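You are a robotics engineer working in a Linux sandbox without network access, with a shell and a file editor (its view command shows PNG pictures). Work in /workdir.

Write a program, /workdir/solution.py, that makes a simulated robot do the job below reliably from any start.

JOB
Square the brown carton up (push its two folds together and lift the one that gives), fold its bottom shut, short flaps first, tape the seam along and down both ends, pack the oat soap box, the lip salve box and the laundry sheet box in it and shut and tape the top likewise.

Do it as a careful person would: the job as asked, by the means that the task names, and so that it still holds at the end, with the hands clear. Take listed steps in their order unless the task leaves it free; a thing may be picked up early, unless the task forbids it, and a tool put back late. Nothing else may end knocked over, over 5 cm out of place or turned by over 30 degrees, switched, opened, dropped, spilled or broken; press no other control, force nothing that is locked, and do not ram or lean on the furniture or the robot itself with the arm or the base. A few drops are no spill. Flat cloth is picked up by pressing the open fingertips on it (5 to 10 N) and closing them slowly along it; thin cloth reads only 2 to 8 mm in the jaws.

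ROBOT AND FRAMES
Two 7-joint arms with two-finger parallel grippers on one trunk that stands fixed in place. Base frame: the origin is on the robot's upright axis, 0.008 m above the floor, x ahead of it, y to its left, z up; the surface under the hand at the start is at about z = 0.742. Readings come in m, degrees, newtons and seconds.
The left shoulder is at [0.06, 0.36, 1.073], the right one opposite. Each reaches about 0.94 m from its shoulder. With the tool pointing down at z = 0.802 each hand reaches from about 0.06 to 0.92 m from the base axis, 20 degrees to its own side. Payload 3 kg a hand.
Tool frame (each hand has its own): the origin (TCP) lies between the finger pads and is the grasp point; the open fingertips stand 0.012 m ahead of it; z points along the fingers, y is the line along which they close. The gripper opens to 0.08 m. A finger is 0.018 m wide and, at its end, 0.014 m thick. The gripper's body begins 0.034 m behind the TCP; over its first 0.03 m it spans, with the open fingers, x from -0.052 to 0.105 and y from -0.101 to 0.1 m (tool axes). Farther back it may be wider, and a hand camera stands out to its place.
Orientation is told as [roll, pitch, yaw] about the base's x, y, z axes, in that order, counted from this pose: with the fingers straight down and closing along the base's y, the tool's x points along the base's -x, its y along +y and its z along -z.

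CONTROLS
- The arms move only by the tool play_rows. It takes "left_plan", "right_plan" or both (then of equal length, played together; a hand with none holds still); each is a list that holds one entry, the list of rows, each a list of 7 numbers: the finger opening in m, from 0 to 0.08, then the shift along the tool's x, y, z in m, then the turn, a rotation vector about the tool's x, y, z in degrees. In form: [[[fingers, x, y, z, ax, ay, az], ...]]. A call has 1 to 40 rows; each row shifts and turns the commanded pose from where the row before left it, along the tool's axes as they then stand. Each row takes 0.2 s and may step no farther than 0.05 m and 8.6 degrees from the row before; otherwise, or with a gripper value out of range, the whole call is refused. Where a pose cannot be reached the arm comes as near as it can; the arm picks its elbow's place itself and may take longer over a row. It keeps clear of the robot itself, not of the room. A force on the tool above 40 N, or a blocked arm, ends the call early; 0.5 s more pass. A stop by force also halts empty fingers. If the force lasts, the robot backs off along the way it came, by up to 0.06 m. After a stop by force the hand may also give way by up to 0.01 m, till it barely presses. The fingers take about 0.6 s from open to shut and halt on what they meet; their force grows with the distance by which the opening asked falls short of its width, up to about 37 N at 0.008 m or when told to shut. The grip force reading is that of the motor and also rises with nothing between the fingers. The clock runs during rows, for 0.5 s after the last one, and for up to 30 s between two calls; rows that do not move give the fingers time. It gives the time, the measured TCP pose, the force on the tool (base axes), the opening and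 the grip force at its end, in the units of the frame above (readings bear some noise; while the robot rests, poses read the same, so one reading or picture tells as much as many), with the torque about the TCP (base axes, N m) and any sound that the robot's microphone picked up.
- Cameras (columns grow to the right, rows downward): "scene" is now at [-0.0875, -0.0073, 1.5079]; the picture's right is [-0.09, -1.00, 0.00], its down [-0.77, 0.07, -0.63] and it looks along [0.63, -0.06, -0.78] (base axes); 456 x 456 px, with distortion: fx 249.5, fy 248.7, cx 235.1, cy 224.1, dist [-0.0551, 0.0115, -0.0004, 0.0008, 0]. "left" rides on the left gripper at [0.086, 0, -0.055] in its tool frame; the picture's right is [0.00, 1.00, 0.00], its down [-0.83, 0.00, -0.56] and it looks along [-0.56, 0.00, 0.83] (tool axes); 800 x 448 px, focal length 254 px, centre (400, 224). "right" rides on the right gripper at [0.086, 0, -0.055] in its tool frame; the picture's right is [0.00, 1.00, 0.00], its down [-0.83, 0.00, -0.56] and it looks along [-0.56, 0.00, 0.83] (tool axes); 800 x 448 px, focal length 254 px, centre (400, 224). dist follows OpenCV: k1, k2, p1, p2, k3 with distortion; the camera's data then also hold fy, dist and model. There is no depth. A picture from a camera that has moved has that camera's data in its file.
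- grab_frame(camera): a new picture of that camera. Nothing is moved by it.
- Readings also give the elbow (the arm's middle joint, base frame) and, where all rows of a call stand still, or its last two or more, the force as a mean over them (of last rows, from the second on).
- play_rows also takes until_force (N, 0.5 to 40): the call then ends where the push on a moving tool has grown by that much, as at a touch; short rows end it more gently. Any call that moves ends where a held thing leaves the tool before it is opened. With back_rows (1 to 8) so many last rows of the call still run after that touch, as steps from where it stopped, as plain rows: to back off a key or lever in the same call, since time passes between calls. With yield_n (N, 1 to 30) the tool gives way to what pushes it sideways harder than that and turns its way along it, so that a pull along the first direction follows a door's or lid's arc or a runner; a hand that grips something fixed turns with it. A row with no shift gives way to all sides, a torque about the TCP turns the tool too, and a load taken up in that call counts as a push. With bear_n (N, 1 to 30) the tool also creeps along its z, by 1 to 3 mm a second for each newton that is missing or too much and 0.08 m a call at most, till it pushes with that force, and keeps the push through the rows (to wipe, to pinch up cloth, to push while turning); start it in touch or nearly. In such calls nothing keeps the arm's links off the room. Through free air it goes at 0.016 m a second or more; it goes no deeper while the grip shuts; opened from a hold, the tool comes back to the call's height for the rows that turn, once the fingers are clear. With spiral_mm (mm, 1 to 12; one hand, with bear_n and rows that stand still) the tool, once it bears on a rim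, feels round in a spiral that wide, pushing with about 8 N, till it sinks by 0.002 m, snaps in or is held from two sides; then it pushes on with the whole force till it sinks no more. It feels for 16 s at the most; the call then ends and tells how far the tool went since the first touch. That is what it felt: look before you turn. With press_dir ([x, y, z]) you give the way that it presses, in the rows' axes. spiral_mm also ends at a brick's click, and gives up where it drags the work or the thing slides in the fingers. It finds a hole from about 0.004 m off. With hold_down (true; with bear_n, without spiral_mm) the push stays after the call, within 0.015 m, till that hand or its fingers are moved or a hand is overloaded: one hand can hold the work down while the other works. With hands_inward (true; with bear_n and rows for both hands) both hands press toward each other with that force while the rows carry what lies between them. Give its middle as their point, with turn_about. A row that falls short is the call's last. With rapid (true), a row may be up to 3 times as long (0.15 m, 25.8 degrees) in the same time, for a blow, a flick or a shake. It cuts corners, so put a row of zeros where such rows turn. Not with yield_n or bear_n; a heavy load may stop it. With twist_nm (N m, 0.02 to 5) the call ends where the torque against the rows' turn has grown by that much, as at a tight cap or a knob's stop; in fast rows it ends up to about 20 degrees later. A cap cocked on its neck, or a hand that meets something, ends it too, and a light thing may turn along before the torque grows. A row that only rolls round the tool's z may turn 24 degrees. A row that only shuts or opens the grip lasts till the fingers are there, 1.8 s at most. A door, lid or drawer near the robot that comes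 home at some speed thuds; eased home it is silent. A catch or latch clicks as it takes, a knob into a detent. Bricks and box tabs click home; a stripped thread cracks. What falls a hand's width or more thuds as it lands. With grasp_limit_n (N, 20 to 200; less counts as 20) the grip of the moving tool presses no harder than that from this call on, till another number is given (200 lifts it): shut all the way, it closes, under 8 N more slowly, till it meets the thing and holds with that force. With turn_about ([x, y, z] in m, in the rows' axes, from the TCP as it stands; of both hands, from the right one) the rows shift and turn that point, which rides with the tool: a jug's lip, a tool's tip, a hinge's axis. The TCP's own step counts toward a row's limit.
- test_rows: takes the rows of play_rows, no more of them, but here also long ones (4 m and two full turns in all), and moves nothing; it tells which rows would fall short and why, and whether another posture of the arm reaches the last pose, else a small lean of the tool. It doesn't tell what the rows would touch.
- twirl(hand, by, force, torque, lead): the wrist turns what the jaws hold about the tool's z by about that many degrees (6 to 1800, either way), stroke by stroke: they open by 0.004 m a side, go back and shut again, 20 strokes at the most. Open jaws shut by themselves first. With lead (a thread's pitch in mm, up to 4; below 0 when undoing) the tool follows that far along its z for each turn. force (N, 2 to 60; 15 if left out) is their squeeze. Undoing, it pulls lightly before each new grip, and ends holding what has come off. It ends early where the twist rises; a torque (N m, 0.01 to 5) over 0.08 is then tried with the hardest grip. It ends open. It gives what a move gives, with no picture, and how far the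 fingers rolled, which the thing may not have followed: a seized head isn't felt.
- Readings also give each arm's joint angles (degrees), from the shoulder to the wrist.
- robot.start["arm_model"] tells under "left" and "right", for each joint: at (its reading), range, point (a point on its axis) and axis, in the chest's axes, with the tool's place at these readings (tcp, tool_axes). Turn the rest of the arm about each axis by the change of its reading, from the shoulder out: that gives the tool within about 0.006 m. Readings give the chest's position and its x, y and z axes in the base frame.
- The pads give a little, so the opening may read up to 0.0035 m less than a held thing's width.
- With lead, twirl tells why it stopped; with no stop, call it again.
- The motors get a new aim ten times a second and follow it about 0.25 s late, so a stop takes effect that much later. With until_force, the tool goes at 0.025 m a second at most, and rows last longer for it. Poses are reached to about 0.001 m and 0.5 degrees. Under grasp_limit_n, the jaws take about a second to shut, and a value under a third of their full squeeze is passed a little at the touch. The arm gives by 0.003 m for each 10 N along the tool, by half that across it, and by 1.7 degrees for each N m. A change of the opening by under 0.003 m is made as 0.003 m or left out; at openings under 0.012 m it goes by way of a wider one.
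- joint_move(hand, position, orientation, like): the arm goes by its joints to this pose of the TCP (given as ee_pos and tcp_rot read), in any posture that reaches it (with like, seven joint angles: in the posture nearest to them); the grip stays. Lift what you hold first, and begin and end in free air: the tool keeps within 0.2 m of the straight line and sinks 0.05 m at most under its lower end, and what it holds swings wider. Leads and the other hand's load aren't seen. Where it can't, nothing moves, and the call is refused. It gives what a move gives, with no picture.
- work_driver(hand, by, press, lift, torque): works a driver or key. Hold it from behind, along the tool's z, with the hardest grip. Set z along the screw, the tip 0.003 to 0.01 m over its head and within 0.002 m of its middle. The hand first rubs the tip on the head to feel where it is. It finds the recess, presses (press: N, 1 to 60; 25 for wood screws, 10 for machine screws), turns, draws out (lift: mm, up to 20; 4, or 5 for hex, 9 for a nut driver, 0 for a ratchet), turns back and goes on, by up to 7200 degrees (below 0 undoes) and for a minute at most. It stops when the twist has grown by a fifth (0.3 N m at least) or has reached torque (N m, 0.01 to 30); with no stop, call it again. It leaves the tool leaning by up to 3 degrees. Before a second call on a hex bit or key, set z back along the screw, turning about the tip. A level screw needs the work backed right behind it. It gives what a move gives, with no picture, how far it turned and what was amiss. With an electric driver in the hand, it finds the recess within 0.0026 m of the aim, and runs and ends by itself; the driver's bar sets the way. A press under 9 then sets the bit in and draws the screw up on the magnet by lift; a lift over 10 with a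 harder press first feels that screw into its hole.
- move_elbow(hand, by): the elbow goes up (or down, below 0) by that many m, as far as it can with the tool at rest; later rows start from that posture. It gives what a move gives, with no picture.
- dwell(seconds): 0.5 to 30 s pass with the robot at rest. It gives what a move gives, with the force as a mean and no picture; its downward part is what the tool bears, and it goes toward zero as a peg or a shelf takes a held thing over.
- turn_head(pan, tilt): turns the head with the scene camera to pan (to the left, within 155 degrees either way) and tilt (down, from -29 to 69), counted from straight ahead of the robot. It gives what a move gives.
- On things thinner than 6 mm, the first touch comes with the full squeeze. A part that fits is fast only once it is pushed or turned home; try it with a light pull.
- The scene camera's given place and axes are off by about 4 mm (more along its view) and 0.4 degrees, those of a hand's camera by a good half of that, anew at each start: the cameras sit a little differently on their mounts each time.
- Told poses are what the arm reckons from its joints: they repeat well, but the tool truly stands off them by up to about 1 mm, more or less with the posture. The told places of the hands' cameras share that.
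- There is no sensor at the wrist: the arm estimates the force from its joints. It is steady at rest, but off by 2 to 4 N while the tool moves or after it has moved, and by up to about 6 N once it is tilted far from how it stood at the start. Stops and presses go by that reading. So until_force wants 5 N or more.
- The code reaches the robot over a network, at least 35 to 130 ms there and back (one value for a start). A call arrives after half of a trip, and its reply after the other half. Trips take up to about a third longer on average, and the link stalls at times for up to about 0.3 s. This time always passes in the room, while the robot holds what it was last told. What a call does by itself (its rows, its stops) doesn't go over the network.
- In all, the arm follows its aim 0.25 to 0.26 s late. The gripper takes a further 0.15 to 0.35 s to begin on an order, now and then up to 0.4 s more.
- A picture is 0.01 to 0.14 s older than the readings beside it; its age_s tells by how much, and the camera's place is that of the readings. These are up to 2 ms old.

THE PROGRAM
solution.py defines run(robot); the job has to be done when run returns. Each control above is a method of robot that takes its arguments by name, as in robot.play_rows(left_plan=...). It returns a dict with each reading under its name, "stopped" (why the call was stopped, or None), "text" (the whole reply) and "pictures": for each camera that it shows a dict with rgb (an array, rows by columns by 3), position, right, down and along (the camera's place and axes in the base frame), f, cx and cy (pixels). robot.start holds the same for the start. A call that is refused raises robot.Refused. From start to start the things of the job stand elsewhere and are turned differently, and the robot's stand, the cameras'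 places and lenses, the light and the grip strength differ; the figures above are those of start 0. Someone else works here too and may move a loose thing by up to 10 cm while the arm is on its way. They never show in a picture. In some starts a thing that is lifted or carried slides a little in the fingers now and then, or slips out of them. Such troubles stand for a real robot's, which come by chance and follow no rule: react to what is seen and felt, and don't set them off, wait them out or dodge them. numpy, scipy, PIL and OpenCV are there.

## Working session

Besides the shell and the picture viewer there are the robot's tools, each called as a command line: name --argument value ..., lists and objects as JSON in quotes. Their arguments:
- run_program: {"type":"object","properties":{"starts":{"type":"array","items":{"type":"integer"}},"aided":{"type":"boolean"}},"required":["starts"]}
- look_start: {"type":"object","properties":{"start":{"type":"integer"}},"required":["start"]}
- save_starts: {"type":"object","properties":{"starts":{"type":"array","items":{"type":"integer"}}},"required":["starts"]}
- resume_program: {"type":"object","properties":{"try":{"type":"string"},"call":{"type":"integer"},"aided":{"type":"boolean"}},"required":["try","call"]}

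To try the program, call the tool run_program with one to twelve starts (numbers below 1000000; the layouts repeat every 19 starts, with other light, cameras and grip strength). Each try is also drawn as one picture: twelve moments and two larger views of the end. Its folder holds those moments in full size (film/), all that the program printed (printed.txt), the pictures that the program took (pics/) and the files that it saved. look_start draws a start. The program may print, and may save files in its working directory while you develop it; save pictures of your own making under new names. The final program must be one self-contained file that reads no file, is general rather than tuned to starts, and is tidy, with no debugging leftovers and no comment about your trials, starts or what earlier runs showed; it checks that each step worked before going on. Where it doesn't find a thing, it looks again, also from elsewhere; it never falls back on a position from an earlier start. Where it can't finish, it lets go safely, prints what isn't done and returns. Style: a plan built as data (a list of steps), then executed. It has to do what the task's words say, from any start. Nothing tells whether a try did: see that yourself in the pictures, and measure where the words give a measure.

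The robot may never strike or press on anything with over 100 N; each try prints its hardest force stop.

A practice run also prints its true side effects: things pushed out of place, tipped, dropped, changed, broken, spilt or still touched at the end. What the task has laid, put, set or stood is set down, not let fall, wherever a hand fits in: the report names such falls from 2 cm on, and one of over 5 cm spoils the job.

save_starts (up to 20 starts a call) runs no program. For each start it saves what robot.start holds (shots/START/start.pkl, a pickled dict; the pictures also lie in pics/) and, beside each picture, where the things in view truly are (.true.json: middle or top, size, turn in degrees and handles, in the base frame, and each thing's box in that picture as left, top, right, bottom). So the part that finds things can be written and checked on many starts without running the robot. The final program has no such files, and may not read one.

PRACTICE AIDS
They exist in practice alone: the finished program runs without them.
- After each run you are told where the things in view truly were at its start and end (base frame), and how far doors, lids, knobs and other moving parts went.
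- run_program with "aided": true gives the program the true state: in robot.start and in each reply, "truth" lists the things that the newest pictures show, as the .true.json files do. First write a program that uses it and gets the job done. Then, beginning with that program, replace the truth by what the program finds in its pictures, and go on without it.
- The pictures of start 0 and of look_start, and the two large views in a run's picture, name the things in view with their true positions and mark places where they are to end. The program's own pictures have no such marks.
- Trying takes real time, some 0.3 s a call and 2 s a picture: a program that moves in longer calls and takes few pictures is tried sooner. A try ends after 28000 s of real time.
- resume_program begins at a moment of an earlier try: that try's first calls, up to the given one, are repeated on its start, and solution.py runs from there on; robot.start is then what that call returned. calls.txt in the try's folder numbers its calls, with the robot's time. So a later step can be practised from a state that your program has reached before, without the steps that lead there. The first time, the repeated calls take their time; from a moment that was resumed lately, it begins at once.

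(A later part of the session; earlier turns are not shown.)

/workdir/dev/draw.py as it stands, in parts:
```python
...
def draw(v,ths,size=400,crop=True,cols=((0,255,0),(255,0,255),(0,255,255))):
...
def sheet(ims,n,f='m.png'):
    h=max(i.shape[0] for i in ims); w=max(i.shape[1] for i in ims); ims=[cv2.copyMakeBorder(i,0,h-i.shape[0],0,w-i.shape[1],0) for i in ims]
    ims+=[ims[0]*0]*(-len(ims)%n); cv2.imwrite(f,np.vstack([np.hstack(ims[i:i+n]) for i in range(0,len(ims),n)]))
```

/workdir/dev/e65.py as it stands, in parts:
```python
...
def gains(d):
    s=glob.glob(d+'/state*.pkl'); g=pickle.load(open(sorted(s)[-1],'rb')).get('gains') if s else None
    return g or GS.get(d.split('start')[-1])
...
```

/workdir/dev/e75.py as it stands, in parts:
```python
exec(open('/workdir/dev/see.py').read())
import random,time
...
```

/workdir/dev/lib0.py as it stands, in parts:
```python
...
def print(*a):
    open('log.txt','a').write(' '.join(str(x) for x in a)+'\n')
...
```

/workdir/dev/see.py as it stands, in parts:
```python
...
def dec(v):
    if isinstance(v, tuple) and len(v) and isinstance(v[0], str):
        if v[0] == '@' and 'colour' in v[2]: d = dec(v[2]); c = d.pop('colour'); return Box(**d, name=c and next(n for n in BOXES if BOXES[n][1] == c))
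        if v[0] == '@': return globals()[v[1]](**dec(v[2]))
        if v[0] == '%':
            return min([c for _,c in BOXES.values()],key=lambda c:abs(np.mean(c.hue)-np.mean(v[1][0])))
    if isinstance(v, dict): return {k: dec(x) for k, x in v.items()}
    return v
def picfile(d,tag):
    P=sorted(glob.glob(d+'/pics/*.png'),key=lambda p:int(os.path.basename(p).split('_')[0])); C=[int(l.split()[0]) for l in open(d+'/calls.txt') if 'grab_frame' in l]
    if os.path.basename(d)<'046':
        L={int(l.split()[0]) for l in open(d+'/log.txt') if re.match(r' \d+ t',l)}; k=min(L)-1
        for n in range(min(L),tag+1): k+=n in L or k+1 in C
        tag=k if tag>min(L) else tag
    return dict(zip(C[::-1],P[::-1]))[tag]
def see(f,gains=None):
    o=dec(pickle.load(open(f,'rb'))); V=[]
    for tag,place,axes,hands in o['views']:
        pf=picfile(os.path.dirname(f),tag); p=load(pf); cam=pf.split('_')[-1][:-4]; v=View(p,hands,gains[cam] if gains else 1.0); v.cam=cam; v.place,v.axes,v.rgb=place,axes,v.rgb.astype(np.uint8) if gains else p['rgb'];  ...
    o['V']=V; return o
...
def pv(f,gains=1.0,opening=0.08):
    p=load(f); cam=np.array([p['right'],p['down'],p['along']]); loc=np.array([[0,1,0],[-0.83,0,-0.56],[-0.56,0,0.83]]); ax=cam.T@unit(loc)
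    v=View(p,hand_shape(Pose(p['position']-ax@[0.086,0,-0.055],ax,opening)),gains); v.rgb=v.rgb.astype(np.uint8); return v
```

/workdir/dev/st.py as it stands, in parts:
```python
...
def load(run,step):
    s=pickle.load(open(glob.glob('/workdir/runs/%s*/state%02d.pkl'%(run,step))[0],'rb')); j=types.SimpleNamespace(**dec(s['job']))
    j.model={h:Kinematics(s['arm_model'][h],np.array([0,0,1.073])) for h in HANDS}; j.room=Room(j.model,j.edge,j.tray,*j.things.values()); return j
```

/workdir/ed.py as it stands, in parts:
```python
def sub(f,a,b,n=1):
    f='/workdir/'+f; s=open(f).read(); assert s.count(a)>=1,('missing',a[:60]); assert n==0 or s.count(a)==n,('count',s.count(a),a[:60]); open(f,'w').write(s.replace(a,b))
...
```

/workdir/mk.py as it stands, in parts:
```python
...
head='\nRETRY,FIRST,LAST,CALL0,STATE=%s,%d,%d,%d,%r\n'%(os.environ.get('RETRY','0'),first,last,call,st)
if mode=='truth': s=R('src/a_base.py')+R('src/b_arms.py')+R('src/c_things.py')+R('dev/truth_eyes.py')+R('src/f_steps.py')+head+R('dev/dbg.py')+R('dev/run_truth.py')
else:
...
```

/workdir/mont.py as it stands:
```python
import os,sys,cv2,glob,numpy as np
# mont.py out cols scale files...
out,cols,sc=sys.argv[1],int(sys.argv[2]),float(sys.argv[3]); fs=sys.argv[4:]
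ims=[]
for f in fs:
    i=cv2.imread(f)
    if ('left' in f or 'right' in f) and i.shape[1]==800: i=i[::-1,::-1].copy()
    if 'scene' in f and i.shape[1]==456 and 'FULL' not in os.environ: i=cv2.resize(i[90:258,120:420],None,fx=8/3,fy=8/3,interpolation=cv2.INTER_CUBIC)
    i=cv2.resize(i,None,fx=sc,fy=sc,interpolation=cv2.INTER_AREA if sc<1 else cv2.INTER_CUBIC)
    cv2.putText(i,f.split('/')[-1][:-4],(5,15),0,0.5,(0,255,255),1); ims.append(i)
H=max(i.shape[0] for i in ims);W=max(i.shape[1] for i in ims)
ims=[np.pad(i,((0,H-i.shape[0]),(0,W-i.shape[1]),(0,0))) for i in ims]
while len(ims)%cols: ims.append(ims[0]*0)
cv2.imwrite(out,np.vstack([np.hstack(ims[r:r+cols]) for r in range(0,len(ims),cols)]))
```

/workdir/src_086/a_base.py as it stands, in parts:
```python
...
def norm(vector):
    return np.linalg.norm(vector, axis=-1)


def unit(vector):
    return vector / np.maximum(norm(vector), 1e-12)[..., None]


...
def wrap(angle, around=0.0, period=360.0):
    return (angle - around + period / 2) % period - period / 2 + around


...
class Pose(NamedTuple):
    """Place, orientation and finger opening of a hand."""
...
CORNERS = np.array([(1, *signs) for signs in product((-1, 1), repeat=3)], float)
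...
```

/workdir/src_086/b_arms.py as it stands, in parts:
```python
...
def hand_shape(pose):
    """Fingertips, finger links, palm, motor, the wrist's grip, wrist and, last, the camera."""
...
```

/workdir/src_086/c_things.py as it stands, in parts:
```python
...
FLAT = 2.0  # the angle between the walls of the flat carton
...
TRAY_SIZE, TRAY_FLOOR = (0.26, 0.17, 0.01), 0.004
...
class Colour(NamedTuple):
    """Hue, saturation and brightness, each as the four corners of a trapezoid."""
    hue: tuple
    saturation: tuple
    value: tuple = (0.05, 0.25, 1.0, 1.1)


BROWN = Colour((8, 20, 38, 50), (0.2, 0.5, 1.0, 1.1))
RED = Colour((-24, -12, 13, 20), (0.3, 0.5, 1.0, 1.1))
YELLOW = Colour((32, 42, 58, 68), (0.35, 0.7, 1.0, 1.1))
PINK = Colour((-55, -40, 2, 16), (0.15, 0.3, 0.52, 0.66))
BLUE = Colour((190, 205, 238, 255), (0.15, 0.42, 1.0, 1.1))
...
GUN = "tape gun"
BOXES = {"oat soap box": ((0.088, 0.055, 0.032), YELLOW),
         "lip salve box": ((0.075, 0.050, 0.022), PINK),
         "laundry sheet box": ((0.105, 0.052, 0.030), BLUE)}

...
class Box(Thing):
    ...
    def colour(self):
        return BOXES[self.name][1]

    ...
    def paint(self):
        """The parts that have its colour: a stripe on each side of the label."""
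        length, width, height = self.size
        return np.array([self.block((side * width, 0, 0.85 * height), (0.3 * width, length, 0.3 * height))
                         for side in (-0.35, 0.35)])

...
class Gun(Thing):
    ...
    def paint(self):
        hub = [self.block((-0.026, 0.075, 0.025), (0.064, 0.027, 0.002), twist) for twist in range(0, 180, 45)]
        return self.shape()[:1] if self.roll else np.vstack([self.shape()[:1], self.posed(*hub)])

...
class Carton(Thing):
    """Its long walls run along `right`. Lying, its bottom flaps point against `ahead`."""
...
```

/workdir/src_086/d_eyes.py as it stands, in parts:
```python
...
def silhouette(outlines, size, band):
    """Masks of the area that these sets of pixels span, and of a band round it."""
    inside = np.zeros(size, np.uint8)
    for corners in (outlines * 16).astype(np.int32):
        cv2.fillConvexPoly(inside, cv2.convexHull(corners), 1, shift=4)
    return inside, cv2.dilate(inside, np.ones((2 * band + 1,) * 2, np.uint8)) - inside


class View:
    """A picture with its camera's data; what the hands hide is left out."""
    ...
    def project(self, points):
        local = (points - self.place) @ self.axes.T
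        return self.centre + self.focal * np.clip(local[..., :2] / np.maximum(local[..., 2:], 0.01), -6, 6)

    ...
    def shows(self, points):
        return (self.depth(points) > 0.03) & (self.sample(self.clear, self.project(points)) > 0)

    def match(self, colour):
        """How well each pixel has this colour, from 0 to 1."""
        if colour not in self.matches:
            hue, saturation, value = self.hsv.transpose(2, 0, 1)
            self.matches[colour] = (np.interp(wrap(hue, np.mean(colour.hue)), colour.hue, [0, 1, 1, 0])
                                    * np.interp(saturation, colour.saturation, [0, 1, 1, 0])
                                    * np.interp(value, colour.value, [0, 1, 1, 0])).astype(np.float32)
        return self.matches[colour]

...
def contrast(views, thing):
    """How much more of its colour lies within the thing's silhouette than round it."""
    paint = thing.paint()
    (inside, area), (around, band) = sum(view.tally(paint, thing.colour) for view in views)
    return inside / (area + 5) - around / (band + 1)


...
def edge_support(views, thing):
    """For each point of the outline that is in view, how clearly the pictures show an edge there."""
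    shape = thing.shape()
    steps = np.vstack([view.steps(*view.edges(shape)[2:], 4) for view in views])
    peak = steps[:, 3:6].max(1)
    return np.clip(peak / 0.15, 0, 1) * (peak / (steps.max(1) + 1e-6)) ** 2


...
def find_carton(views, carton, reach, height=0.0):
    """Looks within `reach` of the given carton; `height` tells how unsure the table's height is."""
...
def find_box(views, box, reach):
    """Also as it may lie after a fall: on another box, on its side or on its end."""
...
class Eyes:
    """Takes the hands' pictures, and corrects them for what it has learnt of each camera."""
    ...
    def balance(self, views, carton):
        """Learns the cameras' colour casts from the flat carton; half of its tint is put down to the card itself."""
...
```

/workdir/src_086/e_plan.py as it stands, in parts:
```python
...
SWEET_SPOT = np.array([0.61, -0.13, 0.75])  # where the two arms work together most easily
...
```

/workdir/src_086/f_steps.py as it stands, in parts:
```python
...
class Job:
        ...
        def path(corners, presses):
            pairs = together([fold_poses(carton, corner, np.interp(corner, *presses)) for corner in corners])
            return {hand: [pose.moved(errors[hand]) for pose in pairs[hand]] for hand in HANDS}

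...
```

```bash
cd /workdir && cat > dev/e90.py <<'E'
__name__='x'
exec(open('/workdir/dev/see.py').read())
d='/workdir/runs/087_start1012/pics/'
V={h:pv(d+f) for h,f in (('left','005_left.png'),('right','006_right.png'))}
c=find_carton(list(V.values()),Carton(SWEET_SPOT,0.0,'lying',FLAT),0.45,0.02); print(c)
E=Eyes(None); E.balance(V,c); print(E.gains)
pickle.dump((c.foot,c.heading,E.gains),open('/workdir/dev/e90.pkl','wb'))
n='lip salve box'; found={}
fs=[f for f in sorted(glob.glob(d+'*_left.png')) if int(os.path.basename(f)[:3])<152]
for f in fs:
    v=pv(f,E.gains['left']); row=[]
    for n in BOXES:
        b=find_box([v],Box(c.foot+[0,0.33,TRAY_FLOOR],0.0,BOXES[n][0],n),0.35)
        row.append('-' if b is None else '%s %.0f c%.2f e%.2f'%(b.foot[:2],b.heading,contrast([v],b),edge_support([v],b).mean()))
        if b: found[n]=b
    print(os.path.basename(f),row,flush=True)
pickle.dump({n:(b.foot,b.heading) for n,b in found.items()},open('/workdir/dev/e90b.pkl','wb'))
E
OMP_NUM_THREADS=1 timeout 550 python3 dev/e90.py | grep -v "\['-', '-', '-'\]"
```

```text
Carton(foot=array([ 0.561, -0.048,  0.754]), heading=np.float64(-7.689417730895079), stance='lying', corner=np.float64(2.0), flaps=(np.float64(0.0), np.float64(0.0), np.float64(0.0), np.float64(0.0)))
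{'left': array([1.029, 1.002, 0.969]), 'right': array([1.007, 0.985, 1.008])}
000_left.png ['-', '[0.552 0.27 ] 39 c0.31 e0.79', '[0.497 0.329] 45 c0.55 e1.00']
005_left.png ['-', '[0.553 0.27 ] 39 c0.53 e0.91', '[0.498 0.329] 45 c0.48 e0.99']
007_left.png ['-', '[0.553 0.27 ] 39 c0.42 e0.88', '[0.498 0.329] 44 c0.44 e0.99']
013_left.png ['-', '[0.553 0.27 ] 39 c0.28 e0.84', '[0.499 0.329] 44 c0.46 e0.95']
019_left.png ['[0.612 0.207] 47 c0.32 e0.97', '-', '[0.498 0.327] 45 c0.40 e0.88']
020_left.png ['[0.612 0.207] 47 c0.33 e0.97', '-', '[0.498 0.327] 45 c0.41 e0.88']
023_left.png ['[0.612 0.205] 46 c0.37 e0.90', '-', '-']
025_left.png ['-', '-', '[0.498 0.328] 45 c0.33 e0.96']
028_left.png ['-', '-', '[0.499 0.328] 43 c0.44 e0.77']
037_left.png ['[0.608 0.209] 49 c0.59 e0.93', '-', '-']
048_left.png ['[0.612 0.208] 47 c0.31 e0.97', '-', '[0.499 0.328] 45 c0.38 e0.91']
050_left.png ['[0.612 0.205] 47 c0.38 e0.88', '-', '-']
052_left.png ['-', '-', '[0.498 0.328] 45 c0.34 e0.98']
055_left.png ['-', '-', '[0.498 0.329] 45 c0.43 e0.77']
064_left.png ['[0.608 0.21 ] 49 c0.55 e0.93', '-', '-']
072_left.png ['[0.612 0.208] 48 c0.29 e0.94', '-', '[0.498 0.328] 45 c0.35 e0.92']
075_left.png ['[0.612 0.205] 47 c0.38 e0.88', '-', '-']
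077_left.png ['-', '-', '[0.498 0.328] 45 c0.34 e0.96']
079_left.png ['-', '-', '[0.498 0.329] 44 c0.42 e0.78']
089_left.png ['[0.608 0.209] 50 c0.63 e0.93', '-', '-']
096_left.png ['[0.612 0.208] 46 c0.34 e0.97', '-', '[0.498 0.328] 45 c0.41 e0.91']
099_left.png ['[0.612 0.205] 47 c0.40 e0.88', '-', '-']
101_left.png ['-', '-', '[0.498 0.328] 45 c0.33 e0.95']
103_left.png ['-', '-', '[0.498 0.328] 43 c0.42 e0.78']
112_left.png ['[0.607 0.209] 49 c0.54 e0.93', '-', '-']
120_left.png ['[0.612 0.207] 47 c0.32 e0.96', '-', '[0.499 0.328] 45 c0.39 e0.91']
122_left.png ['[0.612 0.205] 47 c0.44 e0.86', '-', '[0.499 0.325] 46 c0.29 e0.93']
124_left.png ['-', '-', '[0.498 0.328] 45 c0.33 e0.96']
126_left.png ['-', '-', '[0.498 0.329] 45 c0.42 e0.77']
135_left.png ['[0.608 0.209] 49 c0.63 e0.93', '-', '-']
143_left.png ['[0.611 0.208] 47 c0.35 e0.97', '-', '[0.498 0.328] 45 c0.42 e0.89']
145_left.png ['[0.611 0.206] 46 c0.38 e0.89', '-', '-']
147_left.png ['-', '-', '[0.498 0.328] 45 c0.32 e0.96']
149_left.png ['-', '[0.529 0.298] 41 c0.28 e0.76', '[0.498 0.328] 43 c0.44 e0.77']
```

```bash
cd /workdir && cat > dev/e91.py <<'E'
__name__='x'
exec(open('/workdir/dev/see.py').read())
d='/workdir/runs/087_start1012/pics/'
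foot,hd,G=pickle.load(open('/workdir/dev/e90.pkl','rb'))
T={'oat soap box':(0.612,0.207,47),'lip salve box':(0.553,0.27,39),'laundry sheet box':(0.498,0.328,45)}
B={n:Box(np.array([x,y,foot[2]+TRAY_FLOOR]),h,BOXES[n][0],n) for n,(x,y,h) in T.items()}
ims=[]
for k in ('005','013','020','023','025','028','035','037'):
    v=pv(d+k+'_left.png',G['left']); raw=load(d+k+'_left.png')['rgb']
    for n,b in B.items():
        px=v.project(CORNERS@b.paint()); ins,ar=silhouette(px,v.clear.shape,6)
        print(k,n[:4],'in rgb',np.percentile(raw[ins>0],[25,50,75],axis=0).astype(int).tolist(),'hsv',np.median(v.hsv[ins>0],0),'around',np.median(raw[ar>0],0),np.percentile(v.hsv[ar>0][:,1],[50,75]),'c %.2f e %.2f'%(contrast([v],b),edge_support([v],b).mean()))
        ims.append(draw(v,[b],250,cols=()))
sheet(ims,6)
E
OMP_NUM_THREADS=1 timeout 550 python3 dev/e91.py 2>&1 | grep -v Warn
```

```text
005 oat  in rgb [[254, 253, 159], [255, 255, 218], [255, 255, 253]] hsv [58.854  0.174  1.   ] around [255. 254. 239.] [0.097 0.374] c 0.06 e 0.78
005 lip  in rgb [[243, 160, 173], [254, 178, 194], [255, 192, 206]] hsv [352.878   0.299   0.991] around [245.  198.  178.5] [0.293 0.365] c 0.57 e 0.91
005 laun in rgb [[97, 120, 199], [116, 130, 220], [196, 187, 239]] hsv [234.929   0.303   0.838] around [241. 202. 187.] [0.229 0.306] c 0.48 e 0.98
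013 oat  in rgb [[254, 254, 222], [255, 255, 254], [255, 255, 255]] hsv [58.851  0.037  1.   ] around [255. 255. 254.] [0.036 0.317] c 0.02 e 0.70
013 lip  in rgb [[246, 184, 197], [255, 202, 216], [255, 227, 240]] hsv [349.475   0.205   0.994] around [254. 225. 203.] [0.219 0.34 ] c 0.28 e 0.84
013 laun in rgb [[108, 129, 214], [127, 141, 232], [202, 196, 253]] hsv [236.101   0.297   0.885] around [253. 220. 203.] [0.179 0.293] c 0.45 e 0.97
020 oat  in rgb [[251, 243, 97], [255, 253, 118], [255, 255, 184]] hsv [58.238  0.526  0.999] around [255. 254. 239.] [0.097 0.345] c 0.33 e 0.96
020 lip  in rgb [[240, 181, 203], [255, 229, 248], [255, 236, 254]] hsv [338.194   0.126   0.993] around [255. 237. 220.] [0.158 0.31 ] c 0.16 e 0.91
020 laun in rgb [[116, 143, 228], [140, 154, 249], [222, 218, 255]] hsv [229.462   0.253   0.927] around [255. 247. 236.] [0.094 0.254] c 0.41 e 0.92
023 oat  in rgb [[252, 250, 95], [255, 253, 111], [255, 255, 174]] hsv [58.622  0.56   1.   ] around [255. 254. 243.] [0.091 0.3  ] c 0.38 e 0.93
023 lip  in rgb [[240, 191, 210], [255, 239, 252], [255, 246, 255]] hsv [340.975   0.088   0.992] around [255. 253. 238.] [0.1   0.242] c 0.10 e 0.67
023 laun in rgb [[148, 171, 233], [187, 194, 252], [249, 244, 255]] hsv [229.622   0.151   0.936] around [255. 253. 241.] [0.09  0.209] c 0.24 e 0.83
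025 oat  in rgb [[254, 253, 162], [255, 255, 217], [255, 255, 252]] hsv [59.055  0.189  1.   ] around [255. 255. 253.] [0.041 0.265] c 0.05 e 0.81
025 lip  in rgb [[254, 252, 253], [255, 254, 255], [255, 255, 255]] hsv [58.251  0.034  1.   ] around [255. 254. 245.] [0.068 0.295] c -0.02 e 0.70
025 laun in rgb [[120, 139, 213], [163, 163, 240], [216, 207, 255]] hsv [243.006   0.229   0.907] around [254. 234. 220.] [0.135 0.218] c 0.32 e 0.96
028 oat  in rgb [[254, 254, 249], [255, 255, 254], [255, 255, 255]] hsv [58.829  0.033  1.   ] around [255. 255. 254.] [0.037 0.265] c 0.00 e 0.62
028 lip  in rgb [[249, 197, 210], [255, 223, 233], [255, 253, 255]] hsv [59.356  0.112  0.997] around [254.  231.  208.5] [0.202 0.342] c 0.18 e 0.74
028 laun in rgb [[101, 117, 190], [120, 129, 205], [184, 175, 227]] hsv [238.921   0.278   0.799] around [241. 200. 183.] [0.227 0.298] c 0.44 e 0.78
Traceback (most recent call last):
  File "/workdir/dev/e91.py", line 12, in <module>
    print(k,n[:4],'in rgb',np.percentile(raw[ins>0],[25,50,75],axis=0).astype(int).tolist(),'hsv',np.median(v.hsv[ins>0],0),'around',np.median(raw[ar>0],0),np.percentile(v.hsv[ar>0][:,1],[50,75]),'c %.2f e %.2f'%(contrast([v],b),edge_support([v],b).mean()))
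                           ~~~~~~~~~~~~~^^^^^^^^^^^^^^^^^^^^^^^^^^^^^^
IndexError: index 0 is out of bounds for axis 0 with size 0
```

View /workdir/m.png

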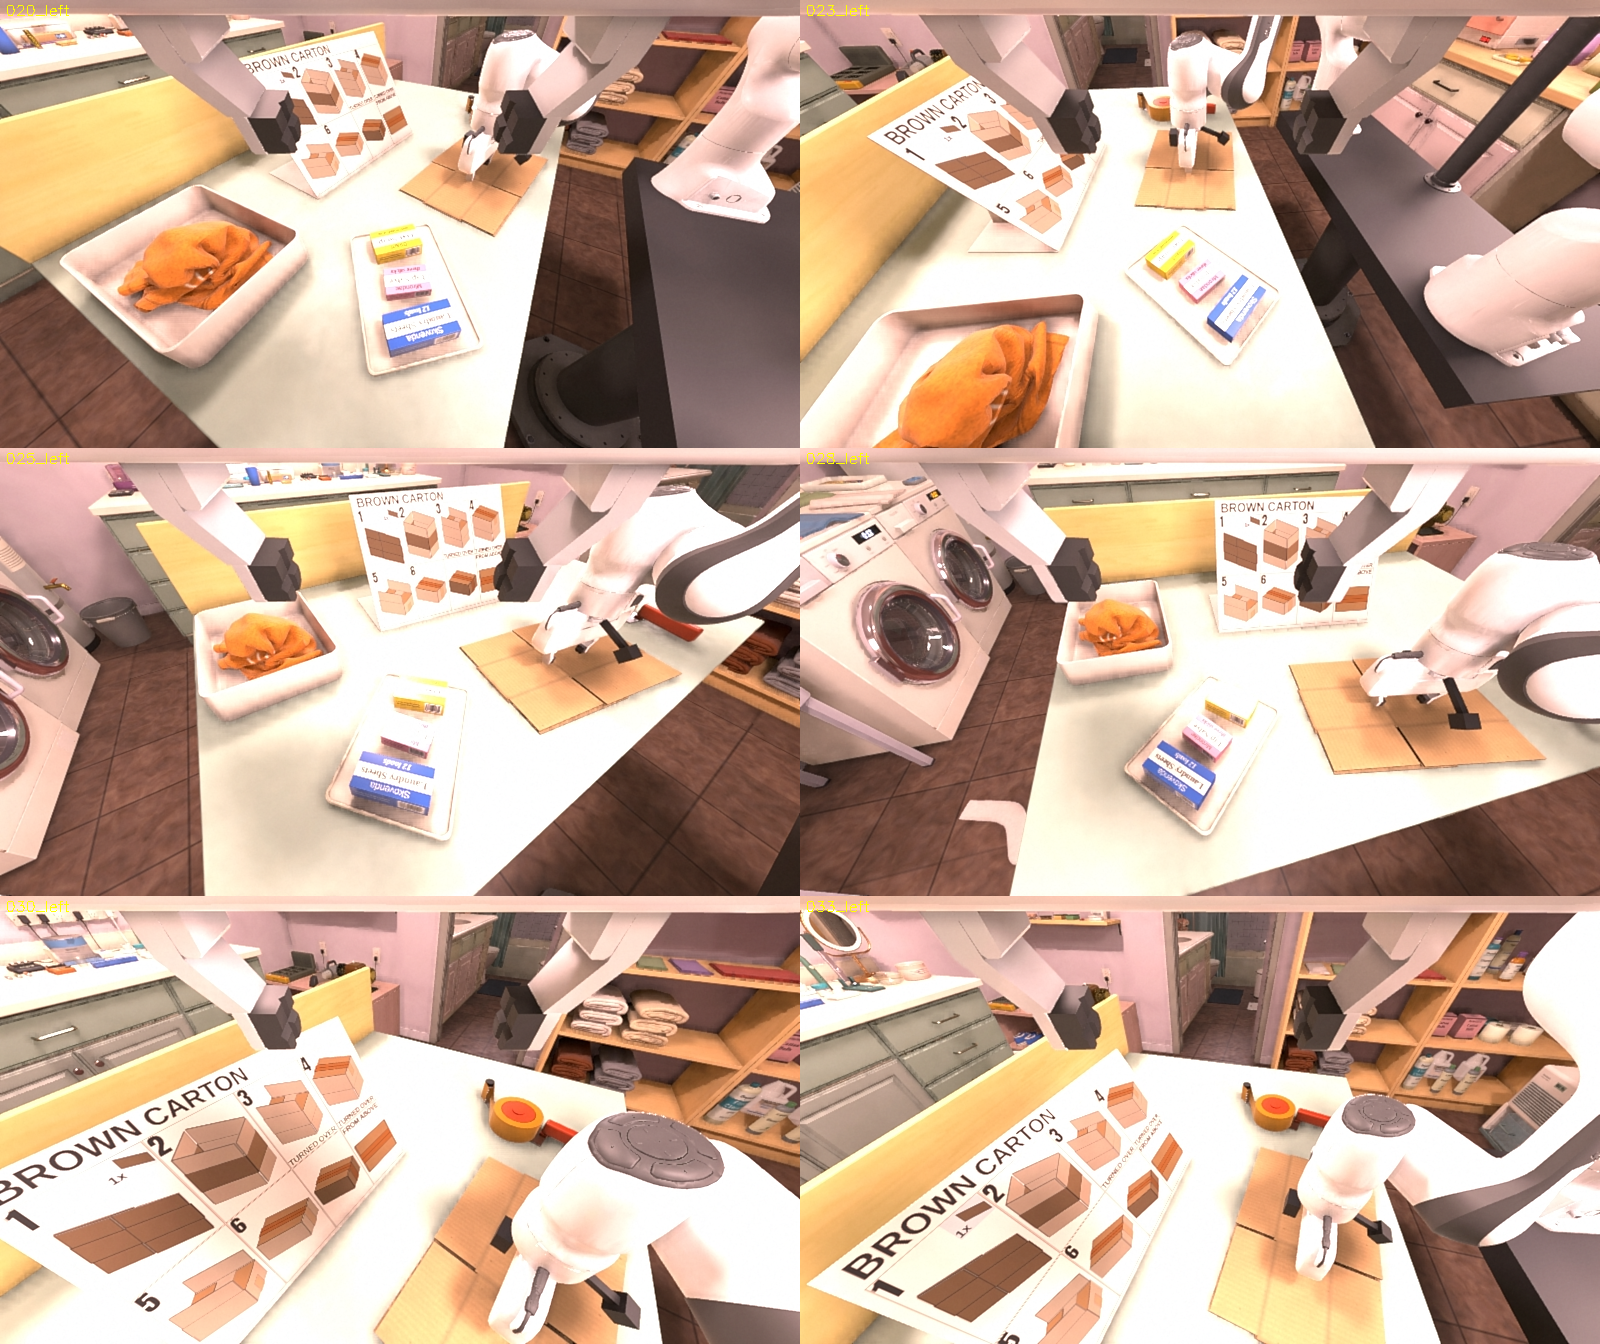

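```bash
cd /workdir && cat ed.py && cat s2.sh && ls runs/086_start214/ | head -80 | tr '\n' ' ' && grep -n "hsv\|\.rgb" src/*.py && ls runs/087_start1012/pics/*_left.png | sed 's/.*\///;s/_left.png//' | tr '\n' ' '; sed -n 620,680p src/f_steps.py
```

```text
def sub(f,a,b,n=1):
    f='/workdir/'+f; s=open(f).read(); assert s.count(a)>=1,('missing',a[:60]); assert n==0 or s.count(a)==n,('count',s.count(a),a[:60]); open(f,'w').write(s.replace(a,b))
def between(f,a,b,new):
    f='/workdir/'+f; s=open(f).read(); i=s.index(a); j=s.index(b,i+1) if b else len(s); open(f,'w').write(s[:i]+new+s[j:])
python3 sm.py $1 | sed 's/s[0-9]* chose m1[0-9]#[0-9]* [0-9]*s | //g; s/NOTE taped 0.0. | //'
calls.txt film film.png log.txt pics printed.txt see006_carton0.pkl see013_carton1.pkl see015_box3.pkl see015_gun2.pkl see017_box4.pkl see017_box5.pkl see017_box6.pkl see024_carton7.pkl see028_carton8.pkl see033_carton9.pkl see049_carton10.pkl see049_carton11.pkl see054_carton12.pkl see066_carton13.pkl see066_carton14.pkl see066_carton15.pkl see066_carton16.pkl see071_carton17.pkl see081_carton18.pkl see081_carton19.pkl see086_carton20.pkl see094_carton21.pkl see094_carton22.pkl see099_carton23.pkl see108_carton24.pkl see113_carton25.pkl see121_carton26.pkl see126_carton27.pkl see133_carton28.pkl see138_carton29.pkl see141_carton30.pkl see144_gun31.pkl see214_carton32.pkl see214_carton33.pkl see219_carton34.pkl see230_carton35.pkl see235_carton36.pkl see242_carton37.pkl see247_carton38.pkl see256_carton39.pkl see260_box40.pkl see266_carton41.pkl see276_carton42.pkl see280_box43.pkl see286_carton44.pkl see296_carton45.pkl see300_box46.pkl see306_carton47.pkl see316_carton48.pkl see321_carton49.pkl see330_carton50.pkl see335_carton51.pkl see342_carton52.pkl see347_carton53.pkl see356_carton54.pkl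 see361_carton55.pkl see369_carton56.pkl see369_carton57.pkl see374_carton58.pkl see383_carton59.pkl see388_carton60.pkl see395_carton61.pkl see400_carton62.pkl see403_carton63.pkl see406_gun64.pkl see476_carton65.pkl see476_carton66.pkl solution.py state00.pkl state01.pkl state02.pkl state03.pkl state04.pkl state05.pkl src/d_eyes.py:40:        self.rgb = cv2.GaussianBlur(np.minimum(picture["rgb"] * gains, 255).astype(np.float32), (0, 0), 0.8)
src/d_eyes.py:41:        self.hsv = cv2.cvtColor(self.rgb / 255, cv2.COLOR_RGB2HSV)
src/d_eyes.py:42:        red, green, blue = np.log(self.rgb + 15).transpose(2, 0, 1)
src/d_eyes.py:69:            hue, saturation, value = self.hsv.transpose(2, 0, 1)
src/d_eyes.py:337:            colours = view.sample(view.rgb, view.project(points))[view.shows(points)]
000 005 007 013 019 020 023 025 028 030 033 035 037 048 050 052 055 057 060 062 064 072 075 077 079 082 084 086 089 096 099 101 103 106 108 110 112 120 122 124 126 129 131 133 135 143 145 147 149 154 162 168 176 180 186 205 211 226 234 248 253 264 270 279 284 294 300 308 314 321 326 330 407 412 424 429 438 444 449 459 465 468 470 472 474 476 478 480 482 489 496 500 505 515 521 526 536 541 551 556 563 568 578 583 592 597 604 609 619 624 631 636 639 720         Step("fold the top's long flaps", Job.fold_long_flaps, folding_long),
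        Step("tape the top's seam along and down both ends", Job.tape, taping),
        Step("take the hands away", Job.rest)]
ATTEMPTS = 8


def run(robot):
    job = Job(robot)
    for index, step in enumerate(PLAN):
        for attempt in range(ATTEMPTS):
            try:
                if attempt:
                    job.recover()
                if step.chore:
                    job.place_for(step.chore)
                step.action(job)
                break
            except (Trouble, robot.Refused) as trouble:
                print(f"Could not {step.name}: {trouble}")
        else:
            with suppress(Trouble):
                job.let_go()
            print("Not done:", "; ".join(left.name for left in PLAN[index:]))
            return
```

```bash
cd /workdir && cat > dev/e92.py <<'E'
# builds a data set of box views with known places
__name__='x'
exec(open('/workdir/dev/see.py').read())
D=[]
for d in sorted(glob.glob('/workdir/runs/0[5-8]*')):
    fs=sorted(glob.glob(d+'/see*box*.pkl')); cs=sorted(glob.glob(d+'/see00*carton0.pkl'))
    if not fs or not cs: continue
    try:
        o=see(cs[0]); E=Eyes(None)
        for v in o['V']: v.rgb=v.rgb.astype(np.float32)
        E.balance({v.cam:v for v in o['V']},o['found'])
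        for f in fs:
            o=dec(pickle.load(open(f,'rb')))
            if not o['true']: continue
            tag,place,axes,hands=o['views'][0]; pf=picfile(d,tag); cam=pf.split('_')[-1][:-4]
            t,g=o['true'],o['guess']
            D.append(dict(f=pf,place=place,axes=axes,hands=hands,gains=E.gains[cam],true=(t.foot,t.heading,t.size,g.name),guess=(g.foot,g.heading,g.size,g.name),args=o['args']))
    except Exception as e: print(d,repr(e)[:100])
print(len(D),len({x['f'].split('/')[3].split('_')[1] for x in D}))
pickle.dump(D,open('/workdir/dev/boxes.pkl','wb'))
E
OMP_NUM_THREADS=1 timeout 550 python3 dev/e92.py 2>&1 | tail; python3 mont.py m.png 3 0.62 runs/087_start1012/pics/{444,449,459,465,468,470,472,474,496,500,505,515}_left.png
```

```text
580 62
```

View /workdir/m.png

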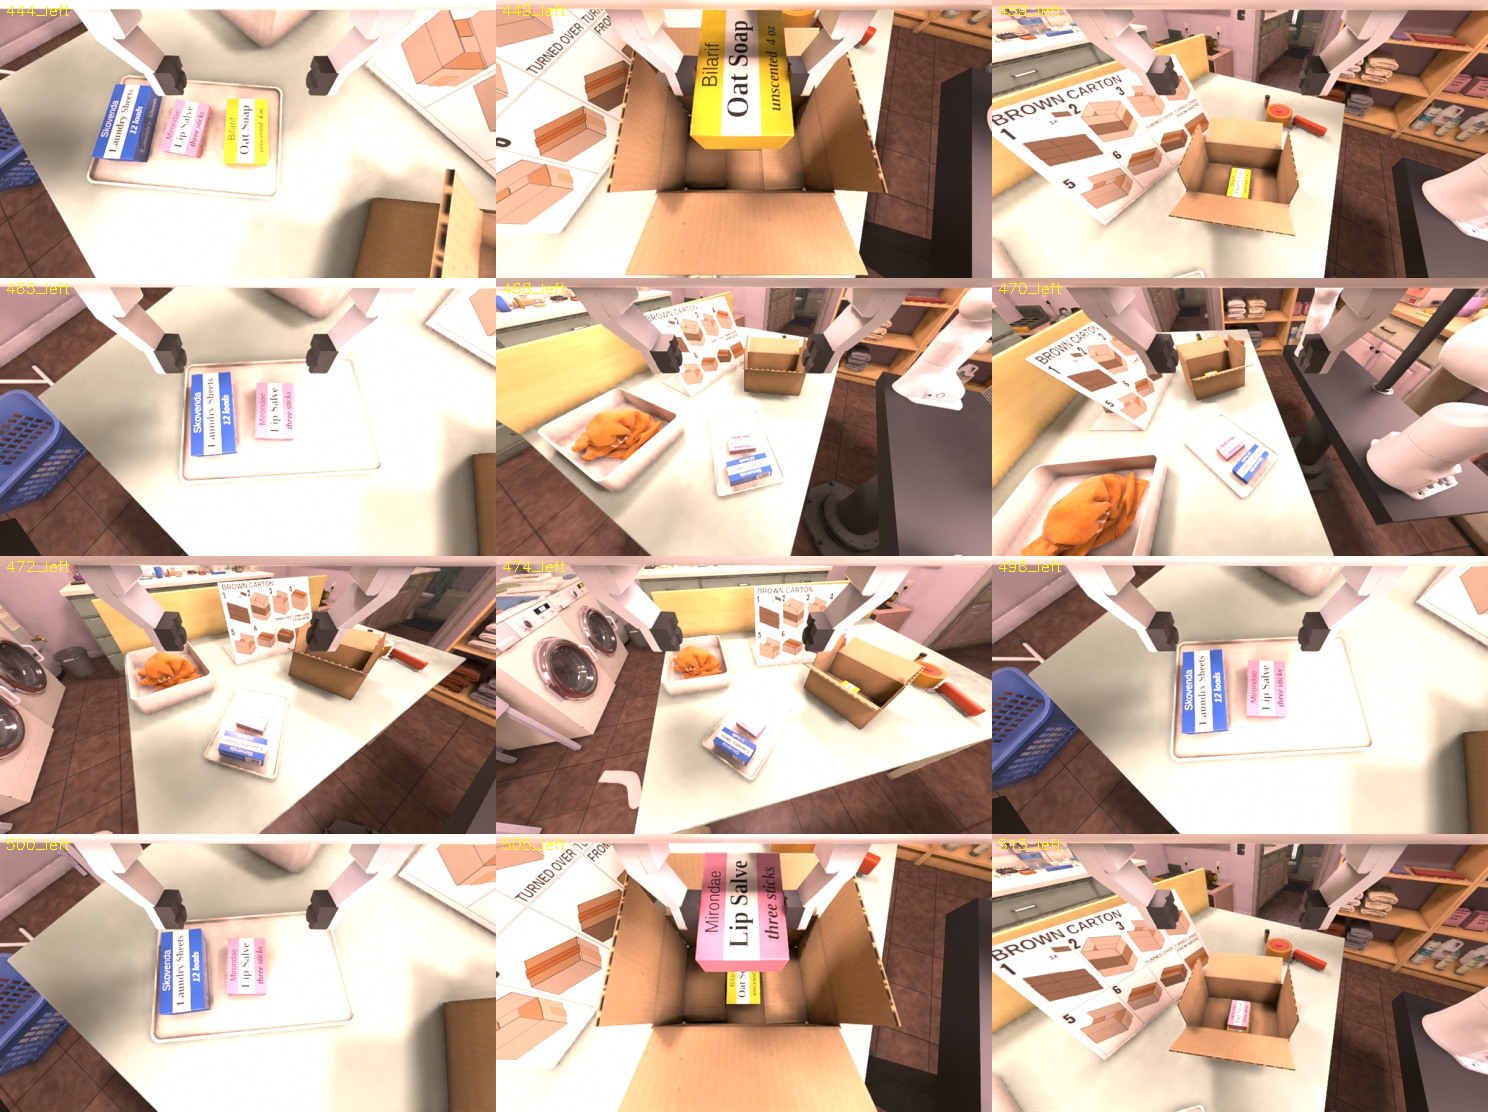

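```bash
cd /workdir && cat > dev/e93.py <<'E'
__name__='x'
exec(open('/workdir/dev/see.py').read())
D=pickle.load(open('/workdir/dev/boxes.pkl','rb'))
foot,hd,G=pickle.load(open('/workdir/dev/e90.pkl','rb'))
T={'oat soap box':(0.612,0.207,47),'lip salve box':(0.553,0.27,39),'laundry sheet box':(0.498,0.328,45)}
X=[]
for k in '000 005 007 013 019 020 023 025 028 048 050 444 465 468 470 472 474 496 500'.split():
    f='/workdir/runs/087_start1012/pics/%s_left.png'%k; p=load(f); cam=np.array([p['right'],p['down'],p['along']]); ax=cam.T@unit(np.array([[0,1,0],[-0.83,0,-0.56],[-0.56,0,0.83]]))
    for n,(x,y,h) in T.items():
        if int(k)>450 and 'oat' in n: continue
        t=(np.array([x,y,foot[2]+TRAY_FLOOR]),h,BOXES[n][0],n)
        X.append(dict(f=f,place=np.array(p['position']),axes=cam,hands=hand_shape(Pose(p['position']-ax@[0.086,0,-0.055],ax,0.08)),gains=G['left'],true=t,guess=(foot+[0,0.33,TRAY_FLOOR],0.0,BOXES[n][0],n),args=(0.35,)))
pickle.dump(X,open('/workdir/dev/boxes1012.pkl','wb'))
def mk(x,k):
    p=load(x['f']); p['rgb']=np.minimum(p['rgb']*k,255).astype(np.uint8); v=View(p,x['hands'],x['gains']); v.place,v.axes=x['place'],x['axes']; v.raw=cv2.GaussianBlur(p['rgb'].astype(np.float32),(0,0),0.8); v.g=x['gains']; return v
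def variant(v,col,keep,boost,mode,hue):
    raw=v.raw; rgb=v.rgb
    if keep:
        w=np.interp(raw,[245,253],[0,1]); rgb=np.minimum(raw*(v.g*(1-w)+w),255).astype(np.float32)
    h,s,val=cv2.cvtColor(rgb/255,cv2.COLOR_RGB2HSV).transpose(2,0,1)
    gl={'max':lambda:np.interp(raw.max(2),[247,254],[0,1]),'mid':lambda:np.interp(np.median(raw,2),[200,250],[0,1])*np.interp(raw.max(2),[247,254],[0,1])}[mode]()
    H=(-75,-62,2,16) if hue and col is PINK else col.hue
    return (np.interp(wrap(h,np.mean(H)),H,[0,1,1,0])*np.interp(s*(1+boost*gl),col.saturation[:2],[0,1])*np.interp(s,col.saturation[2:],[1,0])*np.interp(val,col.value,[0,1,1,0])).astype(np.float32)
VAR=[(0,0,'max',0),(0,0,'max',1),(1,0,'max',1),(0,1,'max',1),(1,1,'max',1),(0,1.5,'mid',1),(1,1.5,'mid',1),(1,2.5,'mid',1)]
for label,data,k in (('1012',X,1.0),('x1',D[::4],1.0),('x1.4',D[1::4],1.4),('x1.8',D[2::4],1.8)):
    R={n:[] for n in BOXES}
    for x in data:
        v=mk(x,k); b=Box(*x['true'])
        if not v.shows(b.foot[None,None]).all(): continue
        row=[]
        for a in VAR: v.matches={b.colour:variant(v,b.colour,*a)}; row.append(contrast([v],b))
        R[b.name].append(row)
    for n,r in R.items():
        r=np.array(r); print(label,n[:4],len(r),'fail',(r<0.3).sum(0),'p10',np.percentile(r,10,axis=0).round(2),'med',np.median(r,0).round(2),flush=True)
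E
OMP_NUM_THREADS=1 timeout 570 python3 dev/e93.py 2>&1 | tail -20
```

```text
1012 oat  12 fail [6 6 7 6 6 6 6 6] p10 [0.   0.   0.   0.04 0.04 0.06 0.06 0.07] med [0.18 0.18 0.18 0.29 0.28 0.31 0.3  0.31]
1012 lip  19 fail [14 14 13 11 11  9  9  8] p10 [0.03 0.03 0.04 0.04 0.04 0.04 0.04 0.05] med [0.18 0.18 0.18 0.26 0.27 0.31 0.31 0.43]
1012 laun 19 fail [4 4 4 4 4 4 4 4] p10 [0.23 0.23 0.24 0.27 0.27 0.23 0.24 0.24] med [0.38 0.38 0.38 0.38 0.38 0.38 0.38 0.38]
x1 oat  53 fail [7 7 7 7 7 7 7 7] p10 [0.26 0.26 0.26 0.26 0.26 0.26 0.26 0.26] med [0.62 0.62 0.62 0.63 0.63 0.63 0.63 0.63]
x1 lip  44 fail [6 6 6 5 5 6 6 5] p10 [0.24 0.24 0.25 0.3  0.31 0.25 0.27 0.29] med [0.67 0.67 0.67 0.67 0.67 0.67 0.67 0.67]
x1 laun 42 fail [5 5 5 5 5 5 5 5] p10 [0.29 0.29 0.29 0.29 0.29 0.29 0.29 0.29] med [0.66 0.66 0.66 0.66 0.66 0.66 0.66 0.66]
x1.4 oat  47 fail [14 14 12  6  6  5  5  5] p10 [0.14 0.14 0.14 0.26 0.27 0.31 0.32 0.36] med [0.57 0.57 0.6  0.67 0.71 0.67 0.71 0.67]
x1.4 lip  52 fail [24 24 23 13 10 12 12  8] p10 [0.06 0.06 0.06 0.08 0.09 0.08 0.09 0.17] med [0.38 0.38 0.38 0.6  0.6  0.58 0.6  0.63]
x1.4 laun 41 fail [6 6 6 6 6 6 6 6] p10 [0.17 0.17 0.17 0.2  0.2  0.17 0.17 0.18] med [0.6  0.6  0.6  0.61 0.6  0.6  0.6  0.61]
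x1.8 oat  45 fail [18 18 18  8  9  8  8  9] p10 [-0.   -0.    0.03  0.09  0.14  0.11  0.15  0.15] med [0.41 0.41 0.42 0.55 0.57 0.54 0.56 0.49]
x1.8 lip  42 fail [30 30 29 23 23 21 22 19] p10 [ 0.01  0.01  0.01 -0.   -0.   -0.   -0.    0.02] med [0.12 0.12 0.14 0.26 0.26 0.27 0.27 0.33]
x1.8 laun 55 fail [10 10 10  8  8  8  8  8] p10 [0.18 0.18 0.17 0.23 0.22 0.23 0.22 0.25] med [0.52 0.52 0.53 0.58 0.58 0.55 0.56 0.58]
```

```bash
cd /workdir && python3 - <<'E'
from ed import *
sub('src/c_things.py','''    value: tuple = (0.05, 0.25, 1.0, 1.1)
''','''    value: tuple = (0.05, 0.25, 1.0, 1.1)
    fading: float = 1.0  # in glare it may look this many times paler
''')
sub('src/c_things.py','YELLOW = Colour((32, 42, 58, 68), (0.35, 0.7, 1.0, 1.1))','YELLOW = Colour((32, 42, 60, 68), (0.35, 0.7, 1.0, 1.1), fading=2.5)')
sub('src/c_things.py','PINK = Colour((-55, -40, 2, 16), (0.15, 0.3, 0.52, 0.66))','PINK = Colour((-75, -62, 2, 16), (0.15, 0.3, 0.52, 0.66), fading=3.5)')
sub('src/d_eyes.py','''        red, green, blue = np.log(self.rgb + 15).transpose(2, 0, 1)
''','''        _, second, brightest = np.sort(cv2.GaussianBlur(picture["rgb"], (0, 0), 0.8)).transpose(2, 0, 1)
        self.glare = np.interp(brightest, [247, 254], [0, 1]) * np.interp(second, [190, 250], [0, 1])
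        red, green, blue = np.log(self.rgb + 15).transpose(2, 0, 1)
''')
sub('src/d_eyes.py','''            self.matches[colour] = (np.interp(wrap(hue, np.mean(colour.hue)), colour.hue, [0, 1, 1, 0])
                                    * np.interp(saturation, colour.saturation, [0, 1, 1, 0])
''','''            unfaded = saturation * (1 + (colour.fading - 1) * self.glare)
            self.matches[colour] = (np.interp(wrap(hue, np.mean(colour.hue)), colour.hue, [0, 1, 1, 0])
                                    * np.interp(unfaded, colour.saturation[:2], [0, 1])
                                    * np.interp(saturation, colour.saturation[2:], [1, 0])
''')
E
cat > dev/e94.py <<'E'
# e94.py srcdir: full find_box on the data set
import sys
__name__='x'
exec(open('/workdir/dev/see.py').read())
for f in sorted(glob.glob('/workdir/%s/[a-e]*.py'%sys.argv[1])): exec(compile(open(f).read(),f,'exec'))
D=pickle.load(open('/workdir/dev/boxes.pkl','rb')); X=pickle.load(open('/workdir/dev/boxes1012.pkl','rb'))
D=[x for x in D if 'laun' not in x['true'][3]]; X=[x for x in X if 'laun' not in x['true'][3]]
out={}
for label,data,k in (('1012',X,1.0),('x1',D,1.0),('x1.4',D[1::2],1.4),('x1.8',D[2::4],1.8)):
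    R={n:[] for n in BOXES}
    for x in data:
        p=load(x['f']); p['rgb']=np.minimum(p['rgb']*k,255).astype(np.uint8); v=View(p,x['hands'],x['gains']); v.place,v.axes=x['place'],x['axes']
        t=Box(*x['true']); b=find_box([v],Box(*x['guess']),*x['args'])
        e=np.nan if b is None else norm((b.foot-t.foot)[:2]); R[t.name].append(e); out[label,x['f'],t.name]=e
    for n,r in R.items():
        r=np.array(r)
        if len(r): print(sys.argv[1],label,n[:4],len(r),'missed',np.isnan(r).sum(),'>5mm',(r>0.005).sum(),'>12mm',(r>0.012).sum(),'median %.4f'%np.nanmedian(r),flush=True)
pickle.dump(out,open('/workdir/dev/e94_%s.pkl'%sys.argv[1],'wb'))
E
(OMP_NUM_THREADS=1 python3 dev/e94.py src_086 > o1.txt 2>&1 &) ; OMP_NUM_THREADS=1 python3 dev/e94.py src > o2.txt 2>&1; sleep 20; cat o1.txt o2.txt
```

```text
src_086 1012 oat  12 missed 6 >5mm 0 >12mm 0 median 0.0013
src_086 1012 lip  19 missed 13 >5mm 0 >12mm 0 median 0.0006
src_086 x1 oat  221 missed 40 >5mm 5 >12mm 3 median 0.0013
src_086 x1 lip  176 missed 19 >5mm 2 >12mm 1 median 0.0012
src_086 x1.4 oat  116 missed 30 >5mm 5 >12mm 3 median 0.0014
src_086 x1.4 lip  82 missed 34 >5mm 1 >12mm 1 median 0.0010
src_086 x1.8 oat  55 missed 28 >5mm 1 >12mm 1 median 0.0011
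src_086 x1.8 lip  44 missed 33 >5mm 0 >12mm 0 median 0.0014
src 1012 oat  12 missed 4 >5mm 2 >12mm 2 median 0.0019
src 1012 lip  19 missed 7 >5mm 2 >12mm 2 median 0.0018
src x1 oat  221 missed 38 >5mm 5 >12mm 3 median 0.0013
src x1 lip  176 missed 15 >5mm 2 >12mm 1 median 0.0012
src x1.4 oat  116 missed 12 >5mm 3 >12mm 1 median 0.0014
src x1.4 lip  82 missed 19 >5mm 2 >12mm 1 median 0.0011
src x1.8 oat  55 missed 12 >5mm 6 >12mm 6 median 0.0014
src x1.8 lip  44 missed 25 >5mm 0 >12mm 0 median 0.0011
```

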